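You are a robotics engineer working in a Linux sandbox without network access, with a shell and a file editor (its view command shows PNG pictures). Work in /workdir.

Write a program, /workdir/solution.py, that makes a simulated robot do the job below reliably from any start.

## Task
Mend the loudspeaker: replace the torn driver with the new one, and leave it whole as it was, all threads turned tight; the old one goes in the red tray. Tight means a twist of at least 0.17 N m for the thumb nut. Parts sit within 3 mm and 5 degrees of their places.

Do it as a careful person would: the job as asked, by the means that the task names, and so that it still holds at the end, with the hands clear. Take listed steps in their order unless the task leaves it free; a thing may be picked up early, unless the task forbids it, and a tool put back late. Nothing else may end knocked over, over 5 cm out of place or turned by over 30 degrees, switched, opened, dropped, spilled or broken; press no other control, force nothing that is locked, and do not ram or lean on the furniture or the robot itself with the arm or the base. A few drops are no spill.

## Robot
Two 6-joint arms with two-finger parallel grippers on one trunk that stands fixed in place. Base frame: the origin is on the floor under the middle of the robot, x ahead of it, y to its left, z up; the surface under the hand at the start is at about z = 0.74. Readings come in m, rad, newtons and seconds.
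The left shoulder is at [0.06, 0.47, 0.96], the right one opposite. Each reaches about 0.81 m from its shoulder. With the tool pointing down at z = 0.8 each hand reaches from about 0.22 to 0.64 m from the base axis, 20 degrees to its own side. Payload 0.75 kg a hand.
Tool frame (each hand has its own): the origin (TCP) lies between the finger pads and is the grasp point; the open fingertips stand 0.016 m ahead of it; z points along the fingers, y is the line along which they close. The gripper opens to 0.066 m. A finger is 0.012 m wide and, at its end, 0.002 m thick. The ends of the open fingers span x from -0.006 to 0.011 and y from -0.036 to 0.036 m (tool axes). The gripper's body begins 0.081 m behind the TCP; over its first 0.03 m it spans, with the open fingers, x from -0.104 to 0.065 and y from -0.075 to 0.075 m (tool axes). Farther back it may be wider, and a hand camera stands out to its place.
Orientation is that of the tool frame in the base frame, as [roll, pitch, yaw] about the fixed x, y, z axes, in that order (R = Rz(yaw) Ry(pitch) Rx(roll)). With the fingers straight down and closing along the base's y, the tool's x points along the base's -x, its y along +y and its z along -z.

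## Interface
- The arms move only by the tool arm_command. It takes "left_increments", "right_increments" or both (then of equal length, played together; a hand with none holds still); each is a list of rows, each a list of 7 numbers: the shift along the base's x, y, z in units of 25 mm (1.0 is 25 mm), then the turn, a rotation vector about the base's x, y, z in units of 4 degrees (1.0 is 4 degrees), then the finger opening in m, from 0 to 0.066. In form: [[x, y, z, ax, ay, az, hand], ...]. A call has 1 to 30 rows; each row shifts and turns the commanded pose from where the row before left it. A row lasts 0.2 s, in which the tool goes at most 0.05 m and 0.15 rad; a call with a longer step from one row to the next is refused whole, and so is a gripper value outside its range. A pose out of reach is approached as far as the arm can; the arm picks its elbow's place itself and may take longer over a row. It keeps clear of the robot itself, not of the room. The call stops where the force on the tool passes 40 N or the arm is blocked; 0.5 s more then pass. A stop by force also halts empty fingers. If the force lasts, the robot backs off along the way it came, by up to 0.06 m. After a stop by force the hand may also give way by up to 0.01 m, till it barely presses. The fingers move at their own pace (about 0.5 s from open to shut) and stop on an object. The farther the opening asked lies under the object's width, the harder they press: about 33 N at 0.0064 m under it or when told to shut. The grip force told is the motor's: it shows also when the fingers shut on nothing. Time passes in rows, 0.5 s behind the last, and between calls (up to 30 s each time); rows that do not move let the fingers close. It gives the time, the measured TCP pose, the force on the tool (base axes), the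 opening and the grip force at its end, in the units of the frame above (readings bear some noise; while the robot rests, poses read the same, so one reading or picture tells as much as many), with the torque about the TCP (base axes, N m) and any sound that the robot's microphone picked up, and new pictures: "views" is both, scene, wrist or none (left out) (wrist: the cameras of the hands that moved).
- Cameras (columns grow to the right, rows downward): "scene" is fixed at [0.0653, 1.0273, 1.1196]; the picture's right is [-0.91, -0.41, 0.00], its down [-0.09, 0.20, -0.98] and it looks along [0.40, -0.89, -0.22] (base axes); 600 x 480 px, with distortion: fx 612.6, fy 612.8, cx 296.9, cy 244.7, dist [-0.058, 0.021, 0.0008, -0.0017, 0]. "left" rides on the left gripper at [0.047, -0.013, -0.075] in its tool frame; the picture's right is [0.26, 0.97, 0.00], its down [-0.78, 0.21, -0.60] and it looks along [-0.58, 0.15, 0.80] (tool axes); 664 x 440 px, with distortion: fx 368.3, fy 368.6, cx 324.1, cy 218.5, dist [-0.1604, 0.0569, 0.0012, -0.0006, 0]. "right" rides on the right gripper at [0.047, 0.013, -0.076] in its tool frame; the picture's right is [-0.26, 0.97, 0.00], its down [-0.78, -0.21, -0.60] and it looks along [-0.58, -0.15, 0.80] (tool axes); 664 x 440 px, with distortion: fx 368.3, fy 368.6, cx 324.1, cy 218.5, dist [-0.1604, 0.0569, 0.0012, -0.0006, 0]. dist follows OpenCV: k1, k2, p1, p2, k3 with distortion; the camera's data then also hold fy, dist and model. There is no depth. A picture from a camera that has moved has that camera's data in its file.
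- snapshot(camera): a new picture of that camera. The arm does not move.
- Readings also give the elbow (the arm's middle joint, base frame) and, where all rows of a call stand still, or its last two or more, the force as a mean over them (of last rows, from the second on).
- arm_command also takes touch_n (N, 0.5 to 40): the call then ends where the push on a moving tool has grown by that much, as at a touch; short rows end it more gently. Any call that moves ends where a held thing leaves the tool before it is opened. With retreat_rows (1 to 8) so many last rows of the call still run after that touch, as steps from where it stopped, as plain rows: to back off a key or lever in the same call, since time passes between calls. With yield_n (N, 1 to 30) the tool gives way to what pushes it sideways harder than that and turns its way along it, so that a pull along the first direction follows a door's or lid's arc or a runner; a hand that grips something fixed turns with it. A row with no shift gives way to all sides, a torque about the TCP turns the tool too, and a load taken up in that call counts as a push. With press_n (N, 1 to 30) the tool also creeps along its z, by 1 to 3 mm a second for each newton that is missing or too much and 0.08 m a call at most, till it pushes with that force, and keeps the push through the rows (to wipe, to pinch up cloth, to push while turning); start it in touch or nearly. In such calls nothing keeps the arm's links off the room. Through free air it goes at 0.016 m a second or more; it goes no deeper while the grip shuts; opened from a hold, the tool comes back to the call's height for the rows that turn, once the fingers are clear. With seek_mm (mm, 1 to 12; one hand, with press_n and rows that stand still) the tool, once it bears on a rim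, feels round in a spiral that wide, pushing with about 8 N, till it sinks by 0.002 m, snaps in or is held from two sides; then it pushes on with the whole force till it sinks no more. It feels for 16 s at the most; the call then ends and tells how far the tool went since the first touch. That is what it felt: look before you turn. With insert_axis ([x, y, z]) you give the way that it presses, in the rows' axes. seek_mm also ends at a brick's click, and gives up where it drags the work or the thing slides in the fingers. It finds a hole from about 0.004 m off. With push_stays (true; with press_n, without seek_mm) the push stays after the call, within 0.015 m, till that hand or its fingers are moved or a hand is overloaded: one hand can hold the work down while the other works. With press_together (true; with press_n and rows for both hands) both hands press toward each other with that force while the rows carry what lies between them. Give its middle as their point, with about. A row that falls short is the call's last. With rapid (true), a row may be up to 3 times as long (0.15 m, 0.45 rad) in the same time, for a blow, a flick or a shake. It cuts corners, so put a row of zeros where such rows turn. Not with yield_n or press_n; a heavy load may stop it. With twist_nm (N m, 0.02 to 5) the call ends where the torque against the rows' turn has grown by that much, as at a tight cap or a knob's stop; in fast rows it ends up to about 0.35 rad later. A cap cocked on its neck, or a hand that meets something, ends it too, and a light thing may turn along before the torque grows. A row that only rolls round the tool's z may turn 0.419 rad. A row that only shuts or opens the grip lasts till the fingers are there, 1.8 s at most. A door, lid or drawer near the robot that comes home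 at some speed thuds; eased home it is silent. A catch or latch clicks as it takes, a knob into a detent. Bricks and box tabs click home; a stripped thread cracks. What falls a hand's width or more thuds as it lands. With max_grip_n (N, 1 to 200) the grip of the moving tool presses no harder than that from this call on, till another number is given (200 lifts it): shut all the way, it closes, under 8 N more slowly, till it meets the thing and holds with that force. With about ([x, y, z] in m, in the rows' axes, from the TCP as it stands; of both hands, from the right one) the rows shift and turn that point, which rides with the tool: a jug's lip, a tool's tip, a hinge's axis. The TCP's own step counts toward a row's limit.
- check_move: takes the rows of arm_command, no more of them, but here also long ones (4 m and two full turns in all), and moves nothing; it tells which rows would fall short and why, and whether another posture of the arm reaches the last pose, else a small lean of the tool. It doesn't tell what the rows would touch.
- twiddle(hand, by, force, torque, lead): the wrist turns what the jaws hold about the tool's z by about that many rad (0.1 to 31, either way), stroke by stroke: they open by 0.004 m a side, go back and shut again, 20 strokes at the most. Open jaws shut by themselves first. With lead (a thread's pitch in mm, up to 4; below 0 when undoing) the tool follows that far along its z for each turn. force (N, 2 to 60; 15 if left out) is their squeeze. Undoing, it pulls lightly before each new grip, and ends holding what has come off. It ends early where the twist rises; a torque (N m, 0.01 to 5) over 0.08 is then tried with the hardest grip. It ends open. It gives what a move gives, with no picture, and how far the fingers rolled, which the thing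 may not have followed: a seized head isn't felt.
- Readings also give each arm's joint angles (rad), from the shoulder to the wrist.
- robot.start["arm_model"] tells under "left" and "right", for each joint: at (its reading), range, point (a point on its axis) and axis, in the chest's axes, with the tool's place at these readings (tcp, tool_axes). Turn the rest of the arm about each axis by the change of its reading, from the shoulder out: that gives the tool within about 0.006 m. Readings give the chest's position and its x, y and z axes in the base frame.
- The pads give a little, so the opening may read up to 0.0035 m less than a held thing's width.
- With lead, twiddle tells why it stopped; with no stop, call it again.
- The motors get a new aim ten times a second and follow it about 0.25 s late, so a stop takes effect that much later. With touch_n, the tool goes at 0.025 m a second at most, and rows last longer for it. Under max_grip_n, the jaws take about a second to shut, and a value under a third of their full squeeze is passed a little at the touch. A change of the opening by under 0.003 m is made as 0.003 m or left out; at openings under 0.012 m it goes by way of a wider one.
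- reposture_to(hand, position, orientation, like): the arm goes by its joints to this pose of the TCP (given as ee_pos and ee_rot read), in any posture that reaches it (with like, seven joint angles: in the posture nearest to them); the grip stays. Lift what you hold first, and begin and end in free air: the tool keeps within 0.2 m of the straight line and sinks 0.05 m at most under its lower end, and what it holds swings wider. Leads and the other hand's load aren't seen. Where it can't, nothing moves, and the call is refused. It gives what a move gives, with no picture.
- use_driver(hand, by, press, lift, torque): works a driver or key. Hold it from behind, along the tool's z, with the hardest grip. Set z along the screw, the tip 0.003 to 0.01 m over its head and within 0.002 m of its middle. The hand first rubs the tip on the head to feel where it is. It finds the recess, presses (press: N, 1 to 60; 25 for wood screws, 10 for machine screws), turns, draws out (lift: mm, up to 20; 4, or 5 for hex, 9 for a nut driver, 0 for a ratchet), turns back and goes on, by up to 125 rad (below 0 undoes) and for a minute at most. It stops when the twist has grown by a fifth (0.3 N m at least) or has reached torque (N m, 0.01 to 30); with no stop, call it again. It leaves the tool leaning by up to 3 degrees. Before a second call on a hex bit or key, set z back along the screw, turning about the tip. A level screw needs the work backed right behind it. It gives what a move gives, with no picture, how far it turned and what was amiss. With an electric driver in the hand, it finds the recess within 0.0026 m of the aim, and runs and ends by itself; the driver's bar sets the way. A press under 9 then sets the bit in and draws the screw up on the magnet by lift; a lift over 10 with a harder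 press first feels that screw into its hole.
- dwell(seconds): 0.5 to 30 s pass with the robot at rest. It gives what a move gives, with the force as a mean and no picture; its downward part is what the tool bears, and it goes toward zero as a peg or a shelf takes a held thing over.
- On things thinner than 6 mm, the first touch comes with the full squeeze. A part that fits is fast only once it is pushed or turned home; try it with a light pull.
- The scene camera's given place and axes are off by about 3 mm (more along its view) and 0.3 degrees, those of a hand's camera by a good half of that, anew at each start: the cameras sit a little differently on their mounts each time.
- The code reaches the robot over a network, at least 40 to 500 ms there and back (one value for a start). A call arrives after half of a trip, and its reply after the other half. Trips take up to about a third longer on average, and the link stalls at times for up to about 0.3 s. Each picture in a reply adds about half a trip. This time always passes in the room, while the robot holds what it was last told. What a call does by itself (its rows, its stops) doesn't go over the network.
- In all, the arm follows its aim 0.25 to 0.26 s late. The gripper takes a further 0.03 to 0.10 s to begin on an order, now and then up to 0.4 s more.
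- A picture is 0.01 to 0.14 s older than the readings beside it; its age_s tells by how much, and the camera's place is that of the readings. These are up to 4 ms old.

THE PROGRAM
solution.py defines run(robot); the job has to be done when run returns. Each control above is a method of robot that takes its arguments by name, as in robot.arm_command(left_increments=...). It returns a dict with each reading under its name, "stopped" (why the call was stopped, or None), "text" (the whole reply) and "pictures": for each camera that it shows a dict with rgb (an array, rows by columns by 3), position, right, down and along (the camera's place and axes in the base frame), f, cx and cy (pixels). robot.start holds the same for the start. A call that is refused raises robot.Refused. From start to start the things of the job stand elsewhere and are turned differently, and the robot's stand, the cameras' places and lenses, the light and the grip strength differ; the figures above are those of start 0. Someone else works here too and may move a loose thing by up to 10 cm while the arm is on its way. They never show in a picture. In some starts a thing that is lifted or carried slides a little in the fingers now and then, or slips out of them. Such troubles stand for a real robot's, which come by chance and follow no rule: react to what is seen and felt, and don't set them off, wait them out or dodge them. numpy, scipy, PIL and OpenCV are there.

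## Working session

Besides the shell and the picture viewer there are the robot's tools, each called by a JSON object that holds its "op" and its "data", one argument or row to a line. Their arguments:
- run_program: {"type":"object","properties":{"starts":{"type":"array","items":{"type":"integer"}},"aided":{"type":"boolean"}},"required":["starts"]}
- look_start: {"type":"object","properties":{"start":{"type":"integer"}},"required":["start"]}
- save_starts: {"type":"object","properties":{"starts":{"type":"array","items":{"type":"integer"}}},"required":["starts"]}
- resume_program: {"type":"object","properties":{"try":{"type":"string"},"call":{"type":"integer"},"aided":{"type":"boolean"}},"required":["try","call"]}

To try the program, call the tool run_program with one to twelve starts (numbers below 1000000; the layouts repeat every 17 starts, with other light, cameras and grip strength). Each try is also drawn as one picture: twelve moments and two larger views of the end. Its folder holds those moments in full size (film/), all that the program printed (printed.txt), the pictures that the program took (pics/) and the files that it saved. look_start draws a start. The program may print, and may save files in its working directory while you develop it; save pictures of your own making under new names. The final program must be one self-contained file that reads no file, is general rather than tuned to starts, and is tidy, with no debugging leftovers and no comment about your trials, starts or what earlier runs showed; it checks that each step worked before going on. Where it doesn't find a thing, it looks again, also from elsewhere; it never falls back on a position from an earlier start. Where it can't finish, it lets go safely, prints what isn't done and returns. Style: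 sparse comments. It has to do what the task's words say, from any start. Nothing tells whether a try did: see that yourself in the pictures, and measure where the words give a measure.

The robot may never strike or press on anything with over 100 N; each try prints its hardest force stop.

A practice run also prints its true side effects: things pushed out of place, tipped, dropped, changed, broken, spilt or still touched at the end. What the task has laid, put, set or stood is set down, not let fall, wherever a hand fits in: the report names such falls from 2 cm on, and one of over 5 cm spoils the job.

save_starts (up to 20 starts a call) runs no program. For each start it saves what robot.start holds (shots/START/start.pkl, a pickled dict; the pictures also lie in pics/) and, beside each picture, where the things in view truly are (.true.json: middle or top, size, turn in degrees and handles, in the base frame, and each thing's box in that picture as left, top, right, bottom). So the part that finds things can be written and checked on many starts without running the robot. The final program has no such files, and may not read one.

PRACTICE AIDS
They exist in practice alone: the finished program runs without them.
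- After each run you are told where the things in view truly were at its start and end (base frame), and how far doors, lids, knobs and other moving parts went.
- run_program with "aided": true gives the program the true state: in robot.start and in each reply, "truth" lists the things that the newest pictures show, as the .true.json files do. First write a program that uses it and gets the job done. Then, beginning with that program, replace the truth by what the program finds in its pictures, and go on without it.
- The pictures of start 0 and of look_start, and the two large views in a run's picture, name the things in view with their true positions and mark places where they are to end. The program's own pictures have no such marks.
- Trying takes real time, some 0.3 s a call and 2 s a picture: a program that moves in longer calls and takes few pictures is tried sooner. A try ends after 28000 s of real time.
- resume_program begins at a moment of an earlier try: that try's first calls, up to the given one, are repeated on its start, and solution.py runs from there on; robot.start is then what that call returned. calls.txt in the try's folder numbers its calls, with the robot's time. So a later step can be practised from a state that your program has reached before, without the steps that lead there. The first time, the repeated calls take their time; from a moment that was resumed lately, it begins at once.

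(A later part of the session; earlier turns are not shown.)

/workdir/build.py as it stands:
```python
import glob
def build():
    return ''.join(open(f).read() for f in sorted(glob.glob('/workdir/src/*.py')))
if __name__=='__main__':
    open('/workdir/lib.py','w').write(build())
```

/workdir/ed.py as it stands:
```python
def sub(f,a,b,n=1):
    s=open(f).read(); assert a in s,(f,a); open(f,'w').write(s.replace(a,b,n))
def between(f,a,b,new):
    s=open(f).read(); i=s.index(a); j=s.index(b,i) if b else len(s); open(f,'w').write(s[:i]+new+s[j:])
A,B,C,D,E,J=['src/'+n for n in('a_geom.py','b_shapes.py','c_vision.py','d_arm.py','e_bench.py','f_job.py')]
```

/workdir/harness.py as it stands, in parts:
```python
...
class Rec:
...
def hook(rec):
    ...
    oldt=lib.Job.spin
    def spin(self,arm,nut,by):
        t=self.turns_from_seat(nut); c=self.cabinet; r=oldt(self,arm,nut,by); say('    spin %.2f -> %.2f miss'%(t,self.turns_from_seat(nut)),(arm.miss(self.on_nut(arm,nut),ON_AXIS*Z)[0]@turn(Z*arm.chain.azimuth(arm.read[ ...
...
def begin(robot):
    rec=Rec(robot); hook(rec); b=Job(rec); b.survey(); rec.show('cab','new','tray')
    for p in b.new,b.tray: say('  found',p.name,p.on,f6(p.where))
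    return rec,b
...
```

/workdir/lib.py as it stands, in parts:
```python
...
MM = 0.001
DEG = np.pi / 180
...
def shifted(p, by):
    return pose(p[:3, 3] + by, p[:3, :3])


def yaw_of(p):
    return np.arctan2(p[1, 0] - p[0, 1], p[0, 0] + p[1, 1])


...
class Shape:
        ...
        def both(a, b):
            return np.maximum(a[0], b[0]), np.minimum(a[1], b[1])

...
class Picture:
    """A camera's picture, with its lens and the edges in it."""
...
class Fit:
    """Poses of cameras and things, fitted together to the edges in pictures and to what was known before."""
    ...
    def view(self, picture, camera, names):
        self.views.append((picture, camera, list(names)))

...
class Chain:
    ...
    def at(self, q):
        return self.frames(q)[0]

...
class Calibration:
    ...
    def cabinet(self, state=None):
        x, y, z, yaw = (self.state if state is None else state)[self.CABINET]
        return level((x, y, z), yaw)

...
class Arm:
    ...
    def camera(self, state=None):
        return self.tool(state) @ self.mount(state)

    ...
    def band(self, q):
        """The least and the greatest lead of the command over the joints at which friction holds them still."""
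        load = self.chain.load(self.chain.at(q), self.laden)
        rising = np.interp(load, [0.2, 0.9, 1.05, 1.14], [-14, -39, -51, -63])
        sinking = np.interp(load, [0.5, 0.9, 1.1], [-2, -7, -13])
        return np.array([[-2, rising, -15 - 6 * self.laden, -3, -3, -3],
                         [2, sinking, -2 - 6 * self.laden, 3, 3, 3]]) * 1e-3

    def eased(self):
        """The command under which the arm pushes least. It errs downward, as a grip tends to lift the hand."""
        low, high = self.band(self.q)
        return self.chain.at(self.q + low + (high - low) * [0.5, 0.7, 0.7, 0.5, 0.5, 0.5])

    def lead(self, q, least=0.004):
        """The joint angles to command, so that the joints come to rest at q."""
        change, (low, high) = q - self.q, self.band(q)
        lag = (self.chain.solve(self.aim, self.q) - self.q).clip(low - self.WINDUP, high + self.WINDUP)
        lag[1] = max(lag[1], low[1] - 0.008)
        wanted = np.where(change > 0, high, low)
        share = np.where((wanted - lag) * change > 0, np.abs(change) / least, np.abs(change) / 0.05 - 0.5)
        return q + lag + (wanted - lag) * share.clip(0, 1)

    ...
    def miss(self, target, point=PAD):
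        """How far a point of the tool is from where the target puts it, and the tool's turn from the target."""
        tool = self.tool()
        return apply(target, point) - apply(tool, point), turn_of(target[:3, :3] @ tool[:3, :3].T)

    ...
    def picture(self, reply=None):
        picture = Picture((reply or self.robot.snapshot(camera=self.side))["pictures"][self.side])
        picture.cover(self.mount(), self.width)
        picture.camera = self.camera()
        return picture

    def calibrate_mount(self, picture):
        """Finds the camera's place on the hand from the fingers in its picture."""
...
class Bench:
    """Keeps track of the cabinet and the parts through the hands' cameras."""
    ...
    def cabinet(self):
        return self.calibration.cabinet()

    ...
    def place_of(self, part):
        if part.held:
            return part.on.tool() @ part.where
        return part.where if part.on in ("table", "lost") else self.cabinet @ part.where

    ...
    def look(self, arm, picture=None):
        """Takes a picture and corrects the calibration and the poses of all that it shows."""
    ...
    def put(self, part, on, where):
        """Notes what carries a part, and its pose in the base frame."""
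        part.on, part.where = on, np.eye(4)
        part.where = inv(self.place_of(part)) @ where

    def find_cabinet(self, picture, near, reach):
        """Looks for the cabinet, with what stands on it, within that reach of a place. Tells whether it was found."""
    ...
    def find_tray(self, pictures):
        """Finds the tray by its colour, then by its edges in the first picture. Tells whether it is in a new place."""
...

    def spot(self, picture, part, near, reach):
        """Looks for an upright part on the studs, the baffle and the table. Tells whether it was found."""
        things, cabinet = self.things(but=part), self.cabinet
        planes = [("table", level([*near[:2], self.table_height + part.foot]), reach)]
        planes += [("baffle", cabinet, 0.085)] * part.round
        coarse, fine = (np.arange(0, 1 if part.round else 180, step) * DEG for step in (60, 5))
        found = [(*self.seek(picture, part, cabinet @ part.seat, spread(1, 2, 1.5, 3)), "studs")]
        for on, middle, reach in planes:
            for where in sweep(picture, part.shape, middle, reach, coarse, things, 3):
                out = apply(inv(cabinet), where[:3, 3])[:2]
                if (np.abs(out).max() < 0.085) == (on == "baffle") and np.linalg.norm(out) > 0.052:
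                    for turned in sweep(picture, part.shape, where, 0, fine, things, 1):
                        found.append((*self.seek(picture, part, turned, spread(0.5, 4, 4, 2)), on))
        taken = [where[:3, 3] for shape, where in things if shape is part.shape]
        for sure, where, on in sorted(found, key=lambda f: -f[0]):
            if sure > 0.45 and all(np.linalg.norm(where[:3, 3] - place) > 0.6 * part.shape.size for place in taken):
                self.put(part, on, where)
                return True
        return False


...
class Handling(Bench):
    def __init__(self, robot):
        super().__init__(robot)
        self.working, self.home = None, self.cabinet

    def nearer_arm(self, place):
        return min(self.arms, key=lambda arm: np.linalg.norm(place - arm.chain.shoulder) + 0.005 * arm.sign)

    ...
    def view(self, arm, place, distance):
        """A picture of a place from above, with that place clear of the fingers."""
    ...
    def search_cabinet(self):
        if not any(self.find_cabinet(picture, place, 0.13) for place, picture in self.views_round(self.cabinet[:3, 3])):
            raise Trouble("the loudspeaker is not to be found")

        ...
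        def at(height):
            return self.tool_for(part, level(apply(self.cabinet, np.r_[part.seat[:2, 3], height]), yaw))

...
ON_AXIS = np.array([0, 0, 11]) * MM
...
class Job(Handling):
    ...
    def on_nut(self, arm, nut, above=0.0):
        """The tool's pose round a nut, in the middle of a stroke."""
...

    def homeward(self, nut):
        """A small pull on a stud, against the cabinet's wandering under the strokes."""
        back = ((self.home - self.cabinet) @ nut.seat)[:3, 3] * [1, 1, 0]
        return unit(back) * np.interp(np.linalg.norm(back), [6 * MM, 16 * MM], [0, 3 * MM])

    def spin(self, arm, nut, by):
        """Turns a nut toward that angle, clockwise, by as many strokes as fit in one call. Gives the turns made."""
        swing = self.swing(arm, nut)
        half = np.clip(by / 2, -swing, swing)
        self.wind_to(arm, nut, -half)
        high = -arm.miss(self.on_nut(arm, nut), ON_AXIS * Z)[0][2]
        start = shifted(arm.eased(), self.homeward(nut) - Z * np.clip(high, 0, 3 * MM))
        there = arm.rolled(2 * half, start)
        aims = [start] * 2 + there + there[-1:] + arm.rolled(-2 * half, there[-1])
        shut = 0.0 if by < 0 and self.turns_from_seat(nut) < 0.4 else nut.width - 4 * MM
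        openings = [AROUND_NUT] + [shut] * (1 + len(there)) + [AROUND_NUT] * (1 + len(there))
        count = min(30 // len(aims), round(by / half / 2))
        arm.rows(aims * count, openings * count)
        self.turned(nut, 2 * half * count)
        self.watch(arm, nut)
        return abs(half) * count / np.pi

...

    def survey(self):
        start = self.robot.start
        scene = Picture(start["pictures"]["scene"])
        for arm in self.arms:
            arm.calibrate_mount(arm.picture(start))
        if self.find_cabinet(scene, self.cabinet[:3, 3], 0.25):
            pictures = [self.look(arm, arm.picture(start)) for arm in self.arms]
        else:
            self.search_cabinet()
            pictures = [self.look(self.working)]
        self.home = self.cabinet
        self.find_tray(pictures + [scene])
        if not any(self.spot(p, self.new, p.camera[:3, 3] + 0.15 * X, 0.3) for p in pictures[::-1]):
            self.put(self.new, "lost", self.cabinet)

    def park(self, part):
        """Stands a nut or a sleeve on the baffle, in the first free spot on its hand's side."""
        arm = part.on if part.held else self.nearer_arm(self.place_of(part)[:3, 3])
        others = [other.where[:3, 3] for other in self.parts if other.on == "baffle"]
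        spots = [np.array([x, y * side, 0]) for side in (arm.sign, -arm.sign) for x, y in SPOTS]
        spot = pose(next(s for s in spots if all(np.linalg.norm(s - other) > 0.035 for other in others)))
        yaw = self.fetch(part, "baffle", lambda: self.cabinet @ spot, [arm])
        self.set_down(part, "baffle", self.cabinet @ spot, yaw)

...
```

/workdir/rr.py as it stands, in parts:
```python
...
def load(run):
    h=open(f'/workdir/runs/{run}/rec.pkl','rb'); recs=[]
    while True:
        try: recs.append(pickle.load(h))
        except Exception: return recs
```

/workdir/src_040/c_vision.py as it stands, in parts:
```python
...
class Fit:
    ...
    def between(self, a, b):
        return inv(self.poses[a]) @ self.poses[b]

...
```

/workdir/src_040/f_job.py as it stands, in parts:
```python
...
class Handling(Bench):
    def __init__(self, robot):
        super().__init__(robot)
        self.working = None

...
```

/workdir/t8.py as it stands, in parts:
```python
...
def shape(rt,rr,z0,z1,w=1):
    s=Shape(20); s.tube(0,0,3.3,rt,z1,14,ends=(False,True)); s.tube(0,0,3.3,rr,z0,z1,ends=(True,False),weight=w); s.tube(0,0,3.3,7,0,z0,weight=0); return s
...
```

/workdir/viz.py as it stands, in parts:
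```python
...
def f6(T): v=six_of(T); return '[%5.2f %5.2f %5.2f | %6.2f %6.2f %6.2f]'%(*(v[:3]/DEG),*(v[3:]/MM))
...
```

```bash
cd /workdir && cp -r src src_041 && python3 - <<'E'
from ed import *
between(D,'    def eased(self):','    def lead(','''    def eased(self, high=0.0):
        """The command under which the arm pushes least. A grip tends to lift the hand, so it errs downward."""
        least, most = self.band(self.q)
        share = np.clip(0.6 + 0.06 * high / MM, 0.45, 0.85)
        return self.chain.at(self.q + least + (most - least) * [0.5, share, 0.5, 0.5, 0.5, 0.5])

''')
between(J,'    def homeward(','    def spin(','')
sub(J,'''        high = -arm.miss(self.on_nut(arm, nut), ON_AXIS * Z)[0][2]
        start = shifted(arm.eased(), self.homeward(nut) - Z * np.clip(high, 0, 3 * MM))
''','''        start = arm.eased(high=-arm.miss(self.on_nut(arm, nut), ON_AXIS)[0][2])
''')
sub(J,'self.working, self.home = None, self.cabinet','self.working = None')
sub(J,'        self.home = self.cabinet\n','')
E
grep -n "home" src/*.py harness.py; sed -n 1,400p src/c_vision.py
```

```text
# ---------------------------------------------------------------- pictures and fitting shapes to them

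CELL = 5 * MM
MAP = np.mgrid[0.15:0.9:CELL, -0.85:0.85:CELL, 0:1].transpose(1, 2, 3, 0)[:, :, 0]


class Picture:
    """A camera's picture, with its lens and the edges in it."""

    def __init__(self, data):
        self.rgb = np.ascontiguousarray(data["rgb"])
        self.height, self.width = self.rgb.shape[:2]
        self.focal = np.array([data["f"], data.get("fy", data["f"])])
        self.centre = np.array([data["cx"], data["cy"]])
        self.dist = np.array(data.get("dist", np.zeros(5)), float)
        axes = Rotation.from_matrix(np.c_[data["right"], data["down"], data["along"]]).as_matrix()
        self.told = pose(data["position"], axes)
        self.soft = cv2.GaussianBlur(self.rgb.astype(np.float32), (0, 0), 0.6) + 25
        self.covered = np.zeros((self.height, self.width), np.uint8)
        self.maps, self.mount, self.fingers, self.camera = {}, None, [], self.told

    def project(self, points):
        x, y = (points[:, :2] / np.maximum(points[:, 2:], 1e-3)).T.clip(-1.6, 1.6)
        k1, k2, p1, p2, k3 = self.dist
        r2 = x * x + y * y
        radial = 1 + r2 * (k1 + r2 * (k2 + r2 * k3))
        bent = np.c_[x * radial + 2 * p1 * x * y + p2 * (r2 + 2 * x * x),
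                     y * radial + p1 * (r2 + 2 * y * y) + 2 * p2 * x * y]
        return bent * self.focal + self.centre

    def slopes(self, points):
        """How the pixels move with the points: an array of n by 2 by 3."""
        pixels = self.project(points)
        return np.stack([self.project(points + 1e-5 * axis) - pixels for axis in np.eye(3)], 2) / 1e-5

    def rays(self, pixels):
        pixels = np.array(pixels, float).reshape(-1, 2)
        points = np.c_[(pixels - self.centre) / self.focal, np.ones(len(pixels))]
        for _ in range(12):
            points[:, :2] += (pixels - self.project(points)) / self.focal
        return points

    def cover(self, mount, opening):
        """Marks where the fingers stand in the picture."""
        self.mount = mount
        for points in finger_points(opening):
            seen = apply(inv(mount), points)
            seen = seen[np.abs(seen[:, :2]).max(1) < 1.55 * seen[:, 2]]
            if len(seen) > 2:
                cv2.fillConvexPoly(self.covered, cv2.convexHull(self.project(seen).astype(np.int32)), 1)
        self.covered = cv2.dilate(self.covered, np.ones((7, 7), np.uint8))
        self.fingers = [ConvexHull(apply(inv(mount), piece)).equations for piece in finger_corners(opening + 2 * MM)]

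    def shows(self, points, margin=4):
        u, v = self.project(points).T
        inside = (u > margin) & (u < self.width - 1 - margin) & (v > margin) & (v < self.height - 1 - margin)
        inside &= points[:, 2] > 0.03
        clear = self.covered[(v * inside).astype(int), (u * inside).astype(int)] == 0
        if self.fingers:
            between = inside & ~clear & (apply(self.mount, points)[:, 2] < FINGERTIP)
            for planes in self.fingers:
                rate = points[between] @ planes[:, :3].T + 1e-12
                at = -planes[:, 3] / rate
                between[between] = np.where(rate < 0, at, 0).max(1) > np.where(rate > 0, at, 1).min(1)
            clear |= between
        return inside & clear

    def sample(self, image, pixels):
        grid = pixels.astype(np.float32).reshape(len(pixels), -1, 2)
        found = cv2.remap(image, grid[..., 0], grid[..., 1], cv2.INTER_LINEAR, borderMode=cv2.BORDER_REPLICATE)
        return found.reshape(pixels.shape[:-1] + image.shape[2:])

    def unrolled(self, image, height):
        """An image of this picture's size as a map of the level plane at that height, and where that is seen."""
        points = apply(inv(self.camera), MAP.reshape(-1, 3) + Z * height)
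        return (self.sample(image, self.project(points).reshape(*MAP.shape[:2], 2)),
                self.shows(points).reshape(MAP.shape[:2]))

    def edge_map(self, blur):
        """For eight directions, how near each pixel is to an edge across that direction."""
        if blur not in self.maps:
            smooth = cv2.GaussianBlur(np.log(self.soft), (0, 0), 1.0)
            gx, gy = (cv2.Sobel(smooth, cv2.CV_32F, i, 1 - i, scale=1 / 8) for i in (1, 0))
            xx, yy, xy = (gx * gx).mean(2), (gy * gy).mean(2), (gx * gy).mean(2)
            angle = np.arctan2(2 * xy, xx - yy) / 2
            size = np.sqrt(np.hypot(xx - yy, 2 * xy))
            size = np.maximum(size - 1.5 * np.median(size), 0)
            size = size / (size + 0.04) * (self.covered == 0)
            layers = []
            for k in range(8):
                layer = (size * np.exp(-(wrap(angle - k * np.pi / 8, np.pi) / 0.3) ** 2)).astype(np.float32)
                layer = cv2.dilate(layer, np.ones((2 * int(blur / 2) + 1,) * 2, np.uint8))
                layers.append(cv2.GaussianBlur(layer, (0, 0), blur / 2))
            self.maps[blur] = np.array(layers)
        return self.maps[blur]

    def crossings(self, pixels, normals, reach):
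        """Offsets along the normals at which edges cross, and their strengths from 0 to 1."""
        at = np.arange(-reach - 1.0, reach + 1.01, 0.5)
        across = normals[:, ::-1] * [1, -1]
        line = pixels[:, None] + at[None, :, None] * normals[:, None]
        profile = sum(self.sample(self.soft, line + k * across[:, None]) for k in (-1.2, 0, 1.2)) / 3
        slope = np.sqrt(((profile[:, 2:] - profile[:, :-2]) ** 2).mean(2))
        before, here, after = slope[:, :-2], slope[:, 1:-1], slope[:, 2:]
        peak = (here > before) & (here >= after)
        offsets = at[2:-2] + 0.25 * (before - after) / np.minimum(before - 2 * here + after, -1e-9) * peak
        clear = np.maximum(here / profile[:, 2:-2].mean(2) - 0.012, 0) * peak
        return offsets, clear / (clear + 0.04)


class Outline:
    """The visible edge points of a shape in a picture, and the picture's edges near them."""

    def __init__(self, picture, shape, in_camera, others, spacing=3.0):
        self.picture = picture
        eye = inv(in_camera)[:3, 3]
        rows = shape.edges(eye)
        points = apply(in_camera, rows[:, :3])
        pixels = picture.project(points)
        ahead = picture.project(points + rows[:, 3:6] @ in_camera[:3, :3].T * shape.STEP * MM)
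        keep = rows[:, 6] * spacing < np.linalg.norm(ahead - pixels, axis=1)
        keep[keep] = picture.shows(points[keep])
        for other, where in [(shape, in_camera)] + others:
            local = inv(where)
            keep[keep] = ~other.hides(local[:3, 3], apply(local, points[keep]))
        self.points, self.weights, self.pixels = rows[keep, :3], rows[keep, 7], pixels[keep]
        self.normals = unit(ahead - pixels)[keep, ::-1] * [1, -1]
        self.layers = np.round(np.arctan2(*self.normals.T[::-1]) * 8 / np.pi).astype(int) % 8
        self.offsets = self.strengths = None

    def slopes(self, in_camera):
        """How the pixels move with a nudge of the shape in its own frame."""
        moves = self.picture.slopes(apply(in_camera, self.points)) @ in_camera[:3, :3]
        return np.concatenate([np.cross(self.points[:, None], moves), moves], 2)

    def search(self, reach):
        self.offsets, self.strengths = self.picture.crossings(self.pixels, self.normals, reach)

    def misses(self, in_camera, width):
        """For each point the way to its best edge, and how well that edge agrees, from 0 to 1."""
        moved = ((self.picture.project(apply(in_camera, self.points)) - self.pixels) * self.normals).sum(1)
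        miss = self.offsets - moved[:, None]
        agree = self.strengths * np.exp(-0.5 * (miss / width) ** 2)
        best = np.arange(len(miss)), agree.argmax(1)
        return miss[best], agree[best]


def sweep(picture, shape, middle, reach, yaws, things, count):
    """Slides a shape about the level plane through a pose; gives the poses at which its edges fit best."""
    back = inv(picture.camera)
    others = [(other, back @ where) for other, where in things]
    step = 3.5 * np.linalg.norm(apply(back, middle[:3, 3])) / picture.focal[0]
    offsets = np.mgrid[-6:7, -6:7, 0:1].reshape(3, -1).T * step
    cells = int(round(reach / (13 * step)))
    layers = picture.edge_map(4)
    layers = layers - 0.7 * layers.mean(0)
    found = []
    for cell in np.mgrid[-cells:cells + 1, -cells:cells + 1, 0:1].reshape(3, -1).T * 13 * step:
        place = apply(back, middle[:3, 3] + cell)
        if place[2] < 0.05 or np.abs(place[:2]).max() > 1.1 * place[2] + shape.size:
            continue
        for yaw in yaws:
            where = pose(middle[:3, 3] + cell, turn(Z * yaw) @ middle[:3, :3])
            outline = Outline(picture, shape, back @ where, others, 6.0)
            if len(outline.points) > 7:
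                points = apply(back @ where, outline.points) + (offsets @ back[:3, :3].T)[:, None]
                u, v = (picture.project(points.reshape(-1, 3)) + 0.5).astype(int).T.reshape(2, len(offsets), -1)
                inside = (u >= 0) & (u < picture.width) & (v >= 0) & (v < picture.height)
                scores = (layers[outline.layers, v * inside, u * inside] * inside) @ outline.weights
                scores /= outline.weights.sum() + 0.3 * shape.size / step + 4
                found.append((scores.max(), shifted(where, offsets[scores.argmax()])))
    best = []
    for _, where in sorted(found, key=lambda f: -f[0]):
        if len(best) < count and all(np.linalg.norm((where - b)[:3, 3]) > 0.3 * shape.size for b in best):
            best.append(where)
    return best


def redness(pictures, height):
    """A map with 1 where the pictures show red, -1 where they show something else, 0 where it is dark or unseen."""
    total = np.zeros(MAP.shape[:2])
    for picture in pictures:
        colours, shown = picture.unrolled(np.log(picture.soft), height)
        total += shown * np.where(colours @ [1, -2, 1] > 0.3, 1, -1 * (colours.max(2) > np.log(120)))
    return total.clip(-1, 1).astype(np.float32)


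def match_rectangle(signs, size):
    """For each yaw and cell of a map of signs, how well a rectangle of that size fits there."""
    yaws = np.arange(0, 180, 6) * DEG
    grid = np.mgrid[-34:35, -34:35, 0:1].transpose(1, 2, 3, 0)[:, :, 0] * CELL
    scores = []
    for yaw in yaws:
        beyond = (np.abs(grid @ turn(Z * yaw))[..., :2] - np.array(size) / 2).max(2)
        stencil = np.where(beyond < 0, 1.0, -1.0 * (beyond < 0.025)) / (beyond < 0).sum()
        scores.append(cv2.filter2D(signs, -1, stencil, borderType=cv2.BORDER_CONSTANT))
    return yaws, np.array(scores)


def free_room(pictures, height, row):
    """A map of the distance to anything but bare table. Most of the cells that row marks are table."""
    bare = np.zeros(MAP.shape[:2], np.uint8)
    for picture in pictures:
        smooth = cv2.GaussianBlur(np.log(picture.soft), (0, 0), 1.8)
        slope = np.hypot(*(cv2.Sobel(smooth, cv2.CV_32F, i, 1 - i, scale=1 / 8) for i in (1, 0))).max(2)
        values, shown = picture.unrolled(np.dstack([smooth, cv2.dilate(slope, np.ones((3, 3), np.uint8))]), height)
        plain = shown & (values[..., 3] < 0.035)
        if (plain & row).sum() > 50:
            off = values[..., :3] - np.median(values[plain & row, :3], axis=0)
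            bare |= plain & (np.abs(off.mean(2)) < 0.22) & (np.ptp(off, axis=2) < 0.14)
    return cv2.distanceTransform(cv2.medianBlur(bare, 3), cv2.DIST_L2, 5) * CELL


class Fit:
    """Poses of cameras and things, fitted together to the edges in pictures and to what was known before."""

    EDGE_SIGMA = 1.5

    def __init__(self):
        self.poses, self.shapes, self.links, self.views = {}, {}, [], []
        self.covariance = None
        self.support = {}

    def add(self, name, where, covariance=None, shape=None, on=None):
        self.poses[name] = where if on is None else self.poses[on] @ where
        if shape is not None:
            self.shapes[name] = shape
        if covariance is not None:
            self.link(on, name, where, covariance)

    def link(self, on, name, where, covariance):
        self.links.append((on, name, inv(where), np.linalg.inv(covariance)))

    def view(self, picture, camera, names):
        self.views.append((picture, camera, list(names)))

    def between(self, a, b):
        return inv(self.poses[a]) @ self.poses[b]

    def columns(self, name):
        at = 6 * list(self.poses).index(name)
        return slice(at, at + 6)

    def relative_slopes(self, a, b):
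        slopes = np.zeros((6, 6 * len(self.poses)))
        slopes[:, self.columns(b)] = np.eye(6)
        if a is not None:
            slopes[:, self.columns(a)] = -adjoint(self.between(b, a))
        return slopes

    def doubt(self, a, b):
        slopes = self.relative_slopes(a, b)
        return slopes @ self.covariance @ slopes.T

    def outlines(self, spacing=3.0):
        found = []
        for picture, camera, names in self.views:
            placed = {name: (shape, self.between(camera, name)) for name, shape in self.shapes.items()}
            for name in names:
                outline = Outline(picture, *placed[name], [v for k, v in placed.items() if k != name], spacing)
                if len(outline.points) > 2:
                    found.append((camera, name, outline))
        return found

    def priors(self):
        size = 6 * len(self.poses)
        matrix, vector, cost = np.eye(size) * 1e-3, np.zeros(size), 0.0
        for on, name, back, information in self.links:
            miss = six_of(back @ (self.poses[name] if on is None else self.between(on, name)))
            slopes = self.relative_slopes(on, name)
            matrix += slopes.T @ information @ slopes
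            vector -= slopes.T @ information @ miss
            cost += miss @ information @ miss
        return matrix, vector, cost

    def step(self, change):
        self.poses = {name: p @ nudge(change[self.columns(name)]) for name, p in self.poses.items()}

    def refine(self, widths=(3.0, 1.5, 1.0)):
        """Returns the total agreement of the edges, less the strain on the links."""
        outlines = []
        for width in widths:
            outlines = self.outlines()
            for _, _, outline in outlines:
                outline.search(np.ceil(2.5 * width + 1))
            for _ in range(4):
                matrix, vector, _ = self.priors()
                for camera, name, outline in outlines:
                    in_camera = self.between(camera, name)
                    miss, agree = outline.misses(in_camera, width)
                    weights = agree * outline.weights / (self.EDGE_SIGMA * max(width, 1)) ** 2
                    own = np.einsum("ni,nij->nj", outline.normals, outline.slopes(in_camera))
                    slopes = self.relative_slopes(camera, name)
                    matrix += slopes.T @ (own.T * weights) @ own @ slopes
                    vector += slopes.T @ (own.T @ (weights * miss))
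                self.covariance = np.linalg.inv(matrix)
                self.step(self.covariance @ vector)
        self.support = {name: np.zeros(2) for name in self.shapes}
        for camera, name, outline in outlines:
            agree = outline.misses(self.between(camera, name), widths[-1])[1]
            self.support[name] += [agree @ outline.weights, outline.weights.sum()]
        return sum(s[0] for s in self.support.values()) - self.priors()[2]

    def share(self, name):
        found, sought = self.support[name]
        return found / max(sought, 1e-9)

    def guesses(self, count, rng):
        """Tries many poses that the links allow against blurred edge maps; returns the most promising."""
        matrix, vector, _ = self.priors()
        root = np.linalg.cholesky(np.linalg.inv(matrix))
        self.step(np.linalg.solve(matrix, vector))
        outlines = self.outlines(spacing=8.0)
        if not outlines:
            return [np.zeros(len(root))]
        moves = [o.slopes(self.between(c, n)) @ self.relative_slopes(c, n) @ root for c, n, o in outlines]
        stacked = np.concatenate(moves).reshape(-1, len(root))
        power, ways = np.linalg.eigh(stacked.T @ stacked / len(stacked) * 2)
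        ways, reach = ways[:, power > 0.3], np.sqrt(power[power > 0.3])
        if not len(reach) or reach.max() < 2.5:
            return [np.zeros(len(root))]
        moves = [(m @ ways).astype(np.float32) for m in moves]

        def scores(tries, blur):
            total = -0.25 * (tries ** 2).sum(1)
            for (_, _, outline), move in zip(outlines, moves):
                picture = outline.picture
                at = (outline.pixels[:, :, None] + 0.5).astype(np.float32) + move @ tries.T.astype(np.float32)
                u = at[:, 0].clip(0, picture.width - 1).astype(int)
                v = at[:, 1].clip(0, picture.height - 1).astype(int)
                total += outline.weights @ picture.edge_map(blur)[outline.layers[:, None], v, u]
            return total

        def distinct(tries, values, most, apart):
            chosen = []
            for t in tries[np.argsort(-values)[:400]]:
                if len(chosen) < most and all(np.linalg.norm((t - c) * reach) > apart for c in chosen):
                    chosen.append(t)
            return np.array(chosen)

        tries = np.vstack([np.zeros(len(reach)), rng.normal(size=(2500, len(reach))) * 1.2])
        seeds = distinct(tries, scores(tries, 8), 10, 7)
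        for blur, stride in (8, 4), (8, 2.5), (4, 2), (4, 1.3), (2, 1), (2, 0.6):
            tries = seeds[:, None] + rng.normal(size=(len(seeds), 90, len(reach))) * np.minimum(stride / reach, 0.6)
            tries[:, 0] = seeds
            values = scores(tries.reshape(-1, len(reach)), blur).reshape(len(seeds), -1)
            seeds = tries[np.arange(len(seeds)), values.argmax(1)]
        return [root @ ways @ t for t in distinct(seeds, values.max(1), count, 2.5)]

    def solve(self, count=3):
        results = []
        changes = self.guesses(count, np.random.default_rng(0))
        start = self.poses
        for change in changes:
            self.poses = start
            self.step(change)
            results.append((self.refine(), self.poses, self.covariance, self.support))
        score, self.poses, self.covariance, self.support = max(results, key=lambda r: r[0])
        return score
```

```bash
cd /workdir && head -c 5000 runs/041_start39*/log.txt; ls runs/041_start39*/ | head -30; cat harness.py
```

```text
  look #0 l 0.5s cab 0.56/97 jump [-1.90 -0.74 -2.52 |  -8.59 -16.38  -1.63] rn:0.13/32 rs:0.29/5 gg:0.41/330 td:0.62/235
  look #0 r 0.4s cab 0.64/72 jump [ 2.11 -1.04  3.05 |  -3.04   0.56  -2.20] rn:0.05/25 rs:0.35/4 gg:0.45/439 td:0.63/234
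    seek #0 red tray 0.51 [-0.05 -0.17 99.39 | 386.10 217.65 737.80] moved [-0.14 -0.06 -2.61 |   1.33  -6.52  -1.75]
    seek #0 red tray 0.39 [ 0.02  0.57 -170.61 | 367.91 204.57 746.95] moved [-0.38  0.05 -2.61 |  14.00   7.69   7.40]
    seek #0 new driver 0.67 [-0.03 -0.15 -91.18 | 412.66 -50.68 848.94] moved [ 0.08 -0.11  0.00 |  -0.17   0.19  -0.62]
    seek #0 new driver 0.74 [ 0.12 -0.71 -132.23 | 394.19 -361.18 788.69] moved [ 0.55 -0.16 -2.23 |   0.61  -1.91   1.14]
     TRUTH new driver [0.397, -0.36, 0.774] -41.0 0
     TRUTH loudspeaker cabinet [0.41, -0.05, 0.816] -90.0 0
     TRUTH red tray [0.376, 0.216, 0.754] -79.0 0
  found new driver table [ 0.12 -0.71 -132.23 | 394.19 -361.18 788.69]
  found red tray table [-0.05 -0.17 99.39 | 386.10 217.65 737.80]
===== 0 take_off_nut left nut
  #1 t8 repo l n1 d[0 0 0] r0  -> [ 264.9  396.4 1017.5] F[1.6 0.4 1.1] T[0.08, 0.07, -0.04] w66.0 g0
  #2 t9 repo r n1 d[0 0 0] r0  -> [ 337.1 -245.6 1068.6] F[ 0.6  0.2 -0.4] T[0.08, -0.06, 0.02] w66.0 g0
  #3 t12 arm_ r n10 d[ 133.6  183.5 -111.6] r49  -> [469.1 -64.1 950. ] F[-4.1 -4.2 -0.7] T[0.12, -0.04, -0.05] w40.0 g0
      miss [-0.9  0.5  0.4] [0.2 0.5 0.2] dq [ 116.  744. -743.  -42. -165. -713.] lag [  2.  -2. -26.   0.  12.  -8.] slack 27 load 0.88
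  look #4 r 3.3s cab 0.59/195 jump [ 0.39 -0.01  0.13 |  -3.71  -3.44   1.45] ln:0.06/117 ls:0.09/9 gg:0.48/619 td:0.58/262 turns 0.00
PRINT Trying again, as the left nut is not where it should be
  #5 t13 arm_ r n3 d[-0.2 -1.8  2.1] r1  -> [468.5 -64.3 950.1] F[-2.5 -2.4 -1.1] T[0.06, -0.06, 0.01] w37.0 g0
  look #6 r 4.1s cab 0.56/213 jump [ 0.02 -0.00  0.01 |  -0.04  -0.07   0.13] ls:0.03/10 gg:0.44/686 td:0.57/267
  #7 t15 arm_ r n3 d[-13.9   1.9  -9.6] r2  -> [454.4 -62.4 930.7] F[5.7 4.7 0.1] T[-0.05, 0.06, 0.02] w66.0 g0
      miss [ 0.2 -1.2 -1.2] [ 0.  -0.3 -0. ] dq [  21.  -56.  167.   -4. -124.   24.] lag [  0. -41.   8.  -3. -15.   1.] slack 43 load 0.86
  look #8 r 2.9s cab 0.64/246 jump [ 0.04 -0.01  0.05 |  -0.16  -0.29   0.13] ls:0.36/4 gg:0.42/836 td:0.54/349
    seek #8 left nut 0.06 [ 0.11  0.01 -90.66 | 477.56 -51.93 879.60] moved [ 0.07  0.08  0.00 |   0.06  -0.36  -0.92]
    seek #8 left nut 0.22 [ 0.02  0.02 -0.00 | 573.15 116.25 739.30] moved [ 0.02  0.02 -0.00 |  -0.91  -0.50  -0.22]
    seek #8 left nut 0.29 [-0.01 -0.00 -90.66 | 393.53   2.69 849.61] moved [-0.01 -0.01 -0.00 |  -1.43  -0.60   0.08]
  #9 t17 arm_ r n4 d[-36.9 -19.7   8.8] r9  -> [420.2 -81.5 941.7] F[ 3.3  3.5 -0.7] T[0.04, -0.05, 0.03] w66.0 g0
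      miss [ 0.8  0.1 -0.5] [ 0.2  0.  -0.1] dq [ 23. -54.  52.  -2. 136.  23.] lag [  1. -34.  -2.   3.   5.   2.] slack 49 load 0.83
  look #10 r 2.3s cab 0.68/238 jump [ 0.15 -0.15 -0.03 |   0.30   0.25  -0.07] rn:0.03/37 ls:0.00/3 gg:0.41/1070 td:0.62/505
    seek #10 left nut 0.11 [ 0.05  0.02 -90.62 | 477.40 -51.49 879.38] moved [ 0.02  0.04  0.00 |  -0.11  -0.59  -1.15]
    seek #10 left nut 0.24 [-0.03 -0.09 -90.62 | 414.73 -118.70 849.19] moved [ 0.04 -0.07  0.00 |  -0.80  -1.51  -0.35]
  #11 t20 arm_ r n5 d[-93.7  -6.4  -3.8] r8  -> [326.5 -89.6 942.2] F[2.2 2.6 0.3] T[-0.11, 0.04, -0.01] w66.0 g0
      miss [-0.1  0.5 -1. ] [-0.1 -0.2 -0.2] dq [ 137. -246.  411.    4. -162.    1.] lag [  5. -34.   4.  -1. -10.   9.] slack 110 load 0.70
  look #12 r 4.7s cab 0.62/370 jump [ 0.18 -0.06  0.11 |   0.20   0.22   0.31] rn:0.18/104 rs:0.24/20 gg:0.47/844 td:0.61/413 turns 0.00
    seek #12 left nut 0.08 [ 0.07 -0.06 -90.56 | 477.54 -51.29 877.75] moved [ 0.08  0.01  0.00 |  -0.05  -0.61  -2.83]
    seek #12 left nut 0.06 [ 0.01  0.00 -0.00 | 332.26 -136.25 739.61] moved [ 0.01  0.00 -0.00 |  -0.26  -0.55   0.03]
    seek #12 left nut 0.21 [ 0.00  0.02  0.00 | 222.91 -11.77 739.48] moved [ 0.00  0.02  0.00 |   1.96   0.39  -0.10]
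    seek #12 left nut 0.19 [ 0.03  0.03 -0.00 | 222.42  58.74 739.55] moved [ 0.03  0.03 -0.00 |   1.47  -0.79  -0.03]
  #13 t22 arm_ r n7 d[  92.2 -151.    -2.3] r22  -> [ 416.2 -239.8  942.5] F[2.8 1.9 0.4] T[0.01, 0.04, -0.04] w66.0 g0
      miss [ 0.6  1.8 -1.1] [0.3 0.2 0.7] dq [-381. -136.  207.   -8.  -78.   21.] lag [  1. -24.  -5.   0.  -1.  -3.] slack 149 load 0.62
  look #14 r 2.5s cab 0.73/121 jump [ 0.09  0.21 -0.03 |  -0.31   0.48   0.32] td:0.89/30 nd:0.80/287
    seek #14 left nut 0.00 [-0.00 -0.00 -90.53 | 478.18 -51.50 880.37] moved [ 0.00  0.00  0.00 |   0.00   0.00   0.00]
    seek #14 left nut 0.22 [ 0.00  0.00 -0.00 | 435.55 -336.27 739.45] moved [ 0.00  0.00 -0.00 |   0.54  -2.57   0.08]
    seek #14 left nut 0.25 [ 0.04  0.07 -90.53 | 472.81 -140.59 849.51] moved [-0.02  0.07  0.00 |  -0.69   0.47   0.14]
  #15 t25 repo r n1 d[0 0 0] r0  -> [ 275.3 -401.2 1020.3] F[1.5 0.9 0.4] T[0.02, -0.09, 0.01] w66.0 g0
  #16 t26 repo l n1 d[0calls.txt
film
film.png
log.txt
ov
pics
printed.txt
rec.pkl
solution.py
import sys, pickle, time, os, traceback
sys.path.insert(0,'/workdir')
import lib
from viz import *
LOG=open('log.txt','w')
def say(*a): print(*a,file=LOG,flush=True)
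def both(*a): say('PRINT',*a); print(*a)
lib.print=both
class Rec:
    """records the replies; pictures go to PNG"""
    def __init__(s,robot): s.r=robot; s.start=robot.start; s.Refused=robot.Refused; s.n=0; s.wall={}; s.t0=time.time(); s.f=open('rec.pkl','wb'); s.dump('start',{},robot.start); s.truth=robot.start.get('truth',[]); s.known={}
    def dump(s,name,k,r):
        r=dict(r); r['pictures']={c:dict(p,rgb=cv2.imencode('.png',p['rgb'])[1]) for c,p in r.get('pictures',{}).items()}
        pickle.dump((name,k,r),s.f); s.f.flush()
    def __getattr__(s,name):
        def call(**k):
            t0=time.time(); r=getattr(s.r,name)(**k); s.wall[name]=s.wall.get(name,0)+time.time()-t0; s.n+=1; s.dump(name,k,r); s.last=r
            if r.get('truth'): s.truth=r['truth']
            h=k.get('hand') or next((x[:-11] for x in k if x.endswith('_increments')),None)
            if h and name!='check_move':
                opt={a:b for a,b in k.items() if not a.endswith('increments') and a not in('views','hand','position','orientation','like')}
                rows=np.array(k.get(h+'_increments',[[0]*7])); d=rows.sum(0)
                extra=[l for l in r['text'].split('\n') if not l.startswith(('time_s','left_','right_','chest','left joints','right joints','truth'))]
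                say(f"  #{s.n} t{r['time_s']:.0f} {name[:4]} {h[0]} n{len(rows)} d{(d[:3]*25).round(1)} r{np.linalg.norm(d[3:6])*4:.0f} {opt or ''} -> {(np.array(r[h+'_ee_pos'])*1000).round(1)} F{np.round(r.get(h+'_mean force',r[h+'_ft_force']),1)} T{r[h+'_ft_torque']} w{r[h+'_gripper_width']*1000:.1f} g{r[h+'_grasp_force']:.0f}",*extra)
            return r
        return call
    def show(s,*names):
        for t in s.truth:
            if 'centre' in t and any(n in t['name'] for n in names): say('     TRUTH',t['name'],t['centre'],t['yaw'],t['tilt'])
def hook(rec):
    os.makedirs('ov',exist_ok=True); old=lib.Bench.look; solve=lib.Fit.solve; last=[None]
    def keep(self,*a): last[0]=self; return solve(self,*a)
    lib.Fit.solve=keep
    def look(self,arm,*a,**k):
        c0=inv(arm.camera())@self.cabinet; t=time.time()
        p=old(self,arm,*a,**k); f=last[0]
        cv2.imwrite(f'ov/{rec.n:04d}.jpg',overlay(f,scale=1.5))
        say(f'  look #{rec.n} {arm.side[0]} {time.time()-t:.1f}s cab {f.share("cabinet"):.2f}/{f.support["cabinet"][1]:.0f} jump',f6(inv(c0)@inv(arm.camera())@self.cabinet),' '.join(f'{p.name[0]}{p.name.split()[-1][0]}:{p.share:.2f}/{p.sought:.0f}' for p in self.parts if p.sought>0),*[f'turns {self.turns_from_seat(p):.2f}' for p in self.nuts if p.on=='studs' and p.sought>100],*[f'\n      held {p.name} '+f6(p.where@pose(axes=DOWN))+' in cab '+f6(inv(self.cabinet)@self.place_of(p)) for p in self.parts if p.on is arm])
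        return p
    lib.Bench.look=look
    oldk=lib.Bench.seek
    def seek(self,picture,part,where,doubt):
        r=oldk(self,picture,part,where,doubt); say(f'    seek #{rec.n}',part.name,'%.2f'%r[0],f6(r[1]),'moved',f6(inv(where)@r[1])); return r
    lib.Bench.seek=seek
    oldg=lib.Job.choose_grasp
    def choose(self,arm,part,*a):
        t=time.time(); c,g,y=oldg(self,arm,part,*a)
        if g is not None:
            s=level(self.place_of(part)[:3,3],y)
            say(f'--- grasp {part.name} {arm.side} cost {c:.0f} lean {tilt_of(g@pose(axes=DOWN))/DEG:.0f} rel {heading_of(g)/DEG:.0f} heading {heading_of(s@g)/DEG:.0f} gap',round(self.clearance(part,s@g,part.width+.012)/MM,1),'slack %.0f load %.2f'%(arm.chain.slack(s@g)/MM,arm.chain.load(s@g,part.foot>0)),f'{time.time()-t:.1f}s')
        return c,g,y
    lib.Job.choose_grasp=choose
    olds=lib.Arm.sink
    def sink(self,target,point=PAD,*a,**k):
        say('    sink from',(self.miss(target,point)[0]/MM).round(1)); r=olds(self,target,point,*a,**k); say('    sink',r,(self.miss(target,point)[0]/MM).round(1)); return r
    lib.Arm.sink=sink
    oldm=lib.Arm.move
    def move(self,target,*a,**k):
        q0=self.q; oldm(self,target,*a,**k); s,r=self.miss(target); A=turn(Z*self.chain.azimuth(target[:3,3]))
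        say('      miss',(s@A/MM).round(1),(r@A/DEG).round(1),'dq',((self.q-q0)*1000).round(),'lag',((self.chain.solve(self.aim,self.q)-self.q)*1000).round(),'slack %.0f load %.2f'%(self.chain.slack(self.read)/MM,self.chain.load(self.read,self.laden)))
    lib.Arm.move=move
    oldc=lib.Arm.correct
    def correct(self,target,point,limits):
        q0=self.q; a0=self.chain.solve(self.aim,q0); e0=self.errors(target,point,[1]*6)[0]; oldc(self,target,point,limits); e=self.errors(target,point,[1]*6)[0]; a=self.chain.solve(self.aim,q0)
        say('      corr',e0.round(1),'>',e.round(1),'cmd',((a-a0)*1000).round(),'got',((self.q-q0)*1000).round(),'lag',((a-self.q)*1000).round())
    lib.Arm.correct=correct
    oldt=lib.Job.spin
    def spin(self,arm,nut,by):
        t=self.turns_from_seat(nut); c=self.cabinet; r=oldt(self,arm,nut,by); say('    spin %.2f -> %.2f miss'%(t,self.turns_from_seat(nut)),(arm.miss(self.on_nut(arm,nut),ON_AXIS*Z)[0]@turn(Z*arm.chain.azimuth(arm.read[:3,3]))/MM).round(1),'lean %.1f slack %.0f swing %.2f cab'%(np.arccos(-arm.tool()[2,2])/DEG,arm.chain.slack(arm.read)/MM,self.swing(arm,nut)),(six_of(inv(c)@self.cabinet)[[3,4,2]]/[MM,MM,DEG]).round(1)); return r
    lib.Job.spin=spin
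    oldr=lib.Job.recover
    def recover(self,part):
        try: oldr(self,part)
        finally: say('RECOVER',part.name,part.on if isinstance(part.on,str) else 'held',f6(self.place_of(part))); rec.show('cab',part.name.split()[-1])
    lib.Job.recover=recover
def checkpoint(rec,b,name):
    for o in [b]+b.arms: o.robot=None
    pickle.dump((rec.n,b),open(f'ck_{name}.pkl','wb'))
    for o in [b]+b.arms: o.robot=rec
    say(f'=== CHECKPOINT {name} at call {rec.n}, wall {time.time()-rec.t0:.0f}',{k:round(v) for k,v in rec.wall.items()})
def resume(robot,path):
    rec=Rec(robot); hook(rec); rec.n,b=pickle.load(open('/workdir/runs/'+path,'rb'))
    for o in [b]+b.arms: o.robot=rec
    for a in b.arms:
        if a.side+'_ee_pos' in robot.start: assert np.abs(a.read[:3,3]-robot.start[a.side+'_ee_pos']).max()<.004,('wrong call; want',rec.n)
    import types; new=Job(types.SimpleNamespace(start=pickle.load(open('/workdir/shots/0/start.pkl','rb')))); b.cabinet_shape=new.cabinet_shape
    for p,q in zip(b.parts,new.parts):
        for k,v in vars(q).items():
            if k not in vars(p) or k in('shape','hold','width','foot','holes','headings'): setattr(p,k,v)
    for a,c in zip(b.arms,new.arms): a.chain.upper,a.chain.fore=c.chain.upper,c.chain.fore
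    for k,v in vars(new).items():
        if k not in vars(b): setattr(b,k,v)
    return rec,b
def begin(robot):
    rec=Rec(robot); hook(rec); b=Job(rec); b.survey(); rec.show('cab','new','tray')
    for p in b.new,b.tray: say('  found',p.name,p.on,f6(p.where))
    return rec,b
def go(rec,b,first=0,last=99):
    for i,(_,step,part) in list(enumerate(b.steps()))[first:last+1]:
        say('=====',i,step.__name__,part.name)
        try: b.insist(step,part)
        except Trouble as t: both('TROUBLE in',i,step.__name__,part.name,t); rec.show('nut','cab','sleeve','guard','driver'); b.stand_clear(); return
        except Exception: both('CRASH',traceback.format_exc()); return
        rec.show('cab',part.name.split()[-1],*['tray']*(part is b.torn)); checkpoint(rec,b,str(i))
    b.stand_clear()
    both('DONE')
def resume_any(robot,pattern):
    import glob
    def off(p):
        n,b=pickle.load(open(p,'rb'))
        return max(np.abs(a.read[:3,3]-robot.start[a.side+'_ee_pos']).max() for a in b.arms)+abs(max(a.reply['time_s'] for a in b.arms)-robot.start['time_s'])*1e-4
    best=min(glob.glob('/workdir/runs/'+pattern),key=off); say('resume',best)
    return resume(robot,best[len('/workdir/runs/'):])
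```

```bash
cd /workdir && python3 - <<'E'
from ed import *
sub(E,'''        taken = [where[:3, 3] for shape, where in things if shape is part.shape]
        for sure, where, on in sorted(found, key=lambda f: -f[0]):
            if sure > 0.45 and all(np.linalg.norm(where[:3, 3] - place) > 0.6 * part.shape.size for place in taken):
''','''        for sure, where, on in sorted(found, key=lambda f: -f[0]):
            if sure > 0.45 and self.vacant(part, where, on):
''')
sub(E,'''    def spot(self, picture''','''    def vacant(self, part, where, on):
        """Tells whether a place is free of the other parts, for which the part might be mistaken."""
        return all(np.linalg.norm((where - self.place_of(other))[:2, 3]) > 0.6 * (part.shape.size + other.shape.size)
                   for other in self.parts if other not in (part, self.tray) and other.on != "lost"
                   and (other.shape is part.shape or on == other.on == "table"))

    def spot(self, picture''')
between(J,'    def survey(self):','    def park(','''    def survey(self):
        start = self.robot.start
        scene = Picture(start["pictures"]["scene"])
        for arm in self.arms:
            arm.calibrate_mount(arm.picture(start))
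        if self.find_cabinet(scene, self.cabinet[:3, 3], 0.25):
            pictures = [self.look(arm, arm.picture(start)) for arm in self.arms]
        else:
            self.search_cabinet()
            pictures = [self.look(self.working)]
        self.find_tray(pictures + [scene])
        if not any(self.spot(p, self.new, p.camera[:3, 3] + 0.15 * X, 0.3) for p in pictures[::-1]):
            self.put(self.new, "lost", self.cabinet)
        self.inspect_cabinet()

    def inspect_cabinet(self):
        """The cabinet is square: only a close view tells surely which way its studs stand."""
        middle = self.cabinet[:3, 3]
        if not self.find_cabinet(self.view(self.nearer_arm(middle), middle, 0.22), middle, 0.02):
            self.search_cabinet()
        self.look(self.working)

''')
E
python3 build.py && python3 -c "
import lib
for n in 'nut','sleeve','driver','guard','tray','cabinet': print(n,getattr(lib,n+'_shape')().size)"; cat v/sol_all.py
```

```text
nut 0.02
sleeve 0.025
driver 0.08
guard 0.08
tray 0.13
cabinet 0.13
import sys; sys.path.insert(0,'/workdir')
from harness import *
def run(robot): go(*begin(robot))
```

```bash
cd /workdir && grep -n "RECOVER" runs/041_start39*/log.txt | head -3; python3 - <<'E'
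from ed import *
sub(E,"[:2, 3]) > 0.6 * (part.shape.size + other.shape.size)","[:2, 3]) > 0.7 * max(part.shape.size, other.shape.size)")
E
grep -n "0.7 \* max" src/e_bench.py | awk '{print length($0)}'
cat > t40.py <<'E'
import sys,glob,pickle,time,types
from harness import *
from rr import load
# both quarter-turn scores in the first close look of a run
for d in sorted(sum([glob.glob(f'runs/{p}*') for p in sys.argv[1:]],[])):
    R=load(d.split('/')[1]); print(d,len(R),type(R[0]))
    break
E
cat rr.py
```

```text
75:RECOVER left nut table [-0.01 -0.00 -0.00 | 401.93 -353.60 739.31]
100:RECOVER left nut table [-0.01 -0.01  0.00 | 437.23 -357.73 738.83]
170:RECOVER left nut lost [ 0.02 -0.05  0.00 | 436.04 -364.16 739.72]
123
import pickle,numpy as np
np.set_printoptions(precision=1,suppress=True,linewidth=150)
def load(run):
    h=open(f'/workdir/runs/{run}/rec.pkl','rb'); recs=[]
    while True:
        try: recs.append(pickle.load(h))
        except Exception: return recs
```

```bash
cd /workdir && python3 - <<'E'
from ed import *
between(E,'    def vacant(','    def spot(','''    def vacant(self, part, where, on):
        """Tells whether a place is free of the other parts, for which the part might be mistaken."""
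        others = [other for other in self.parts if other not in (part, self.tray) and other.on != "lost"]
        return all(np.linalg.norm((where - self.place_of(other))[:2, 3]) > 0.7 * max(part.shape.size, other.shape.size)
                   for other in others if other.shape is part.shape or on == other.on == "table")

''')
E
python3 build.py; awk 'length>120' lib.py
cat > v/sol_survey.py <<'E'
import sys; sys.path.insert(0,'/workdir')
from harness import *
def run(robot):
    old=lib.Bench.find_cabinet
    def fc(self,*a):
        got=[]; s0=lib.Fit.solve
        def sv(f,*b):
            r=s0(f,*b); got.append((round(r),round(f.share('cabinet'),2),round(yaw_of(f.poses['cabinet'])/DEG))); return r
        lib.Fit.solve=sv; t=time.time(); r=old(self,*a); lib.Fit.solve=s0
        both('FC',r,'%.1fs'%(time.time()-t),sorted(got)[::-1][:5]); return r
    lib.Bench.find_cabinet=fc
    rec,b=begin(robot)
    both('END',f6(b.cabinet),[(p.name,round(p.share,2)) for p in b.nuts])
E
cp v/sol_survey.py solution.py
```

```text
(no output)
```

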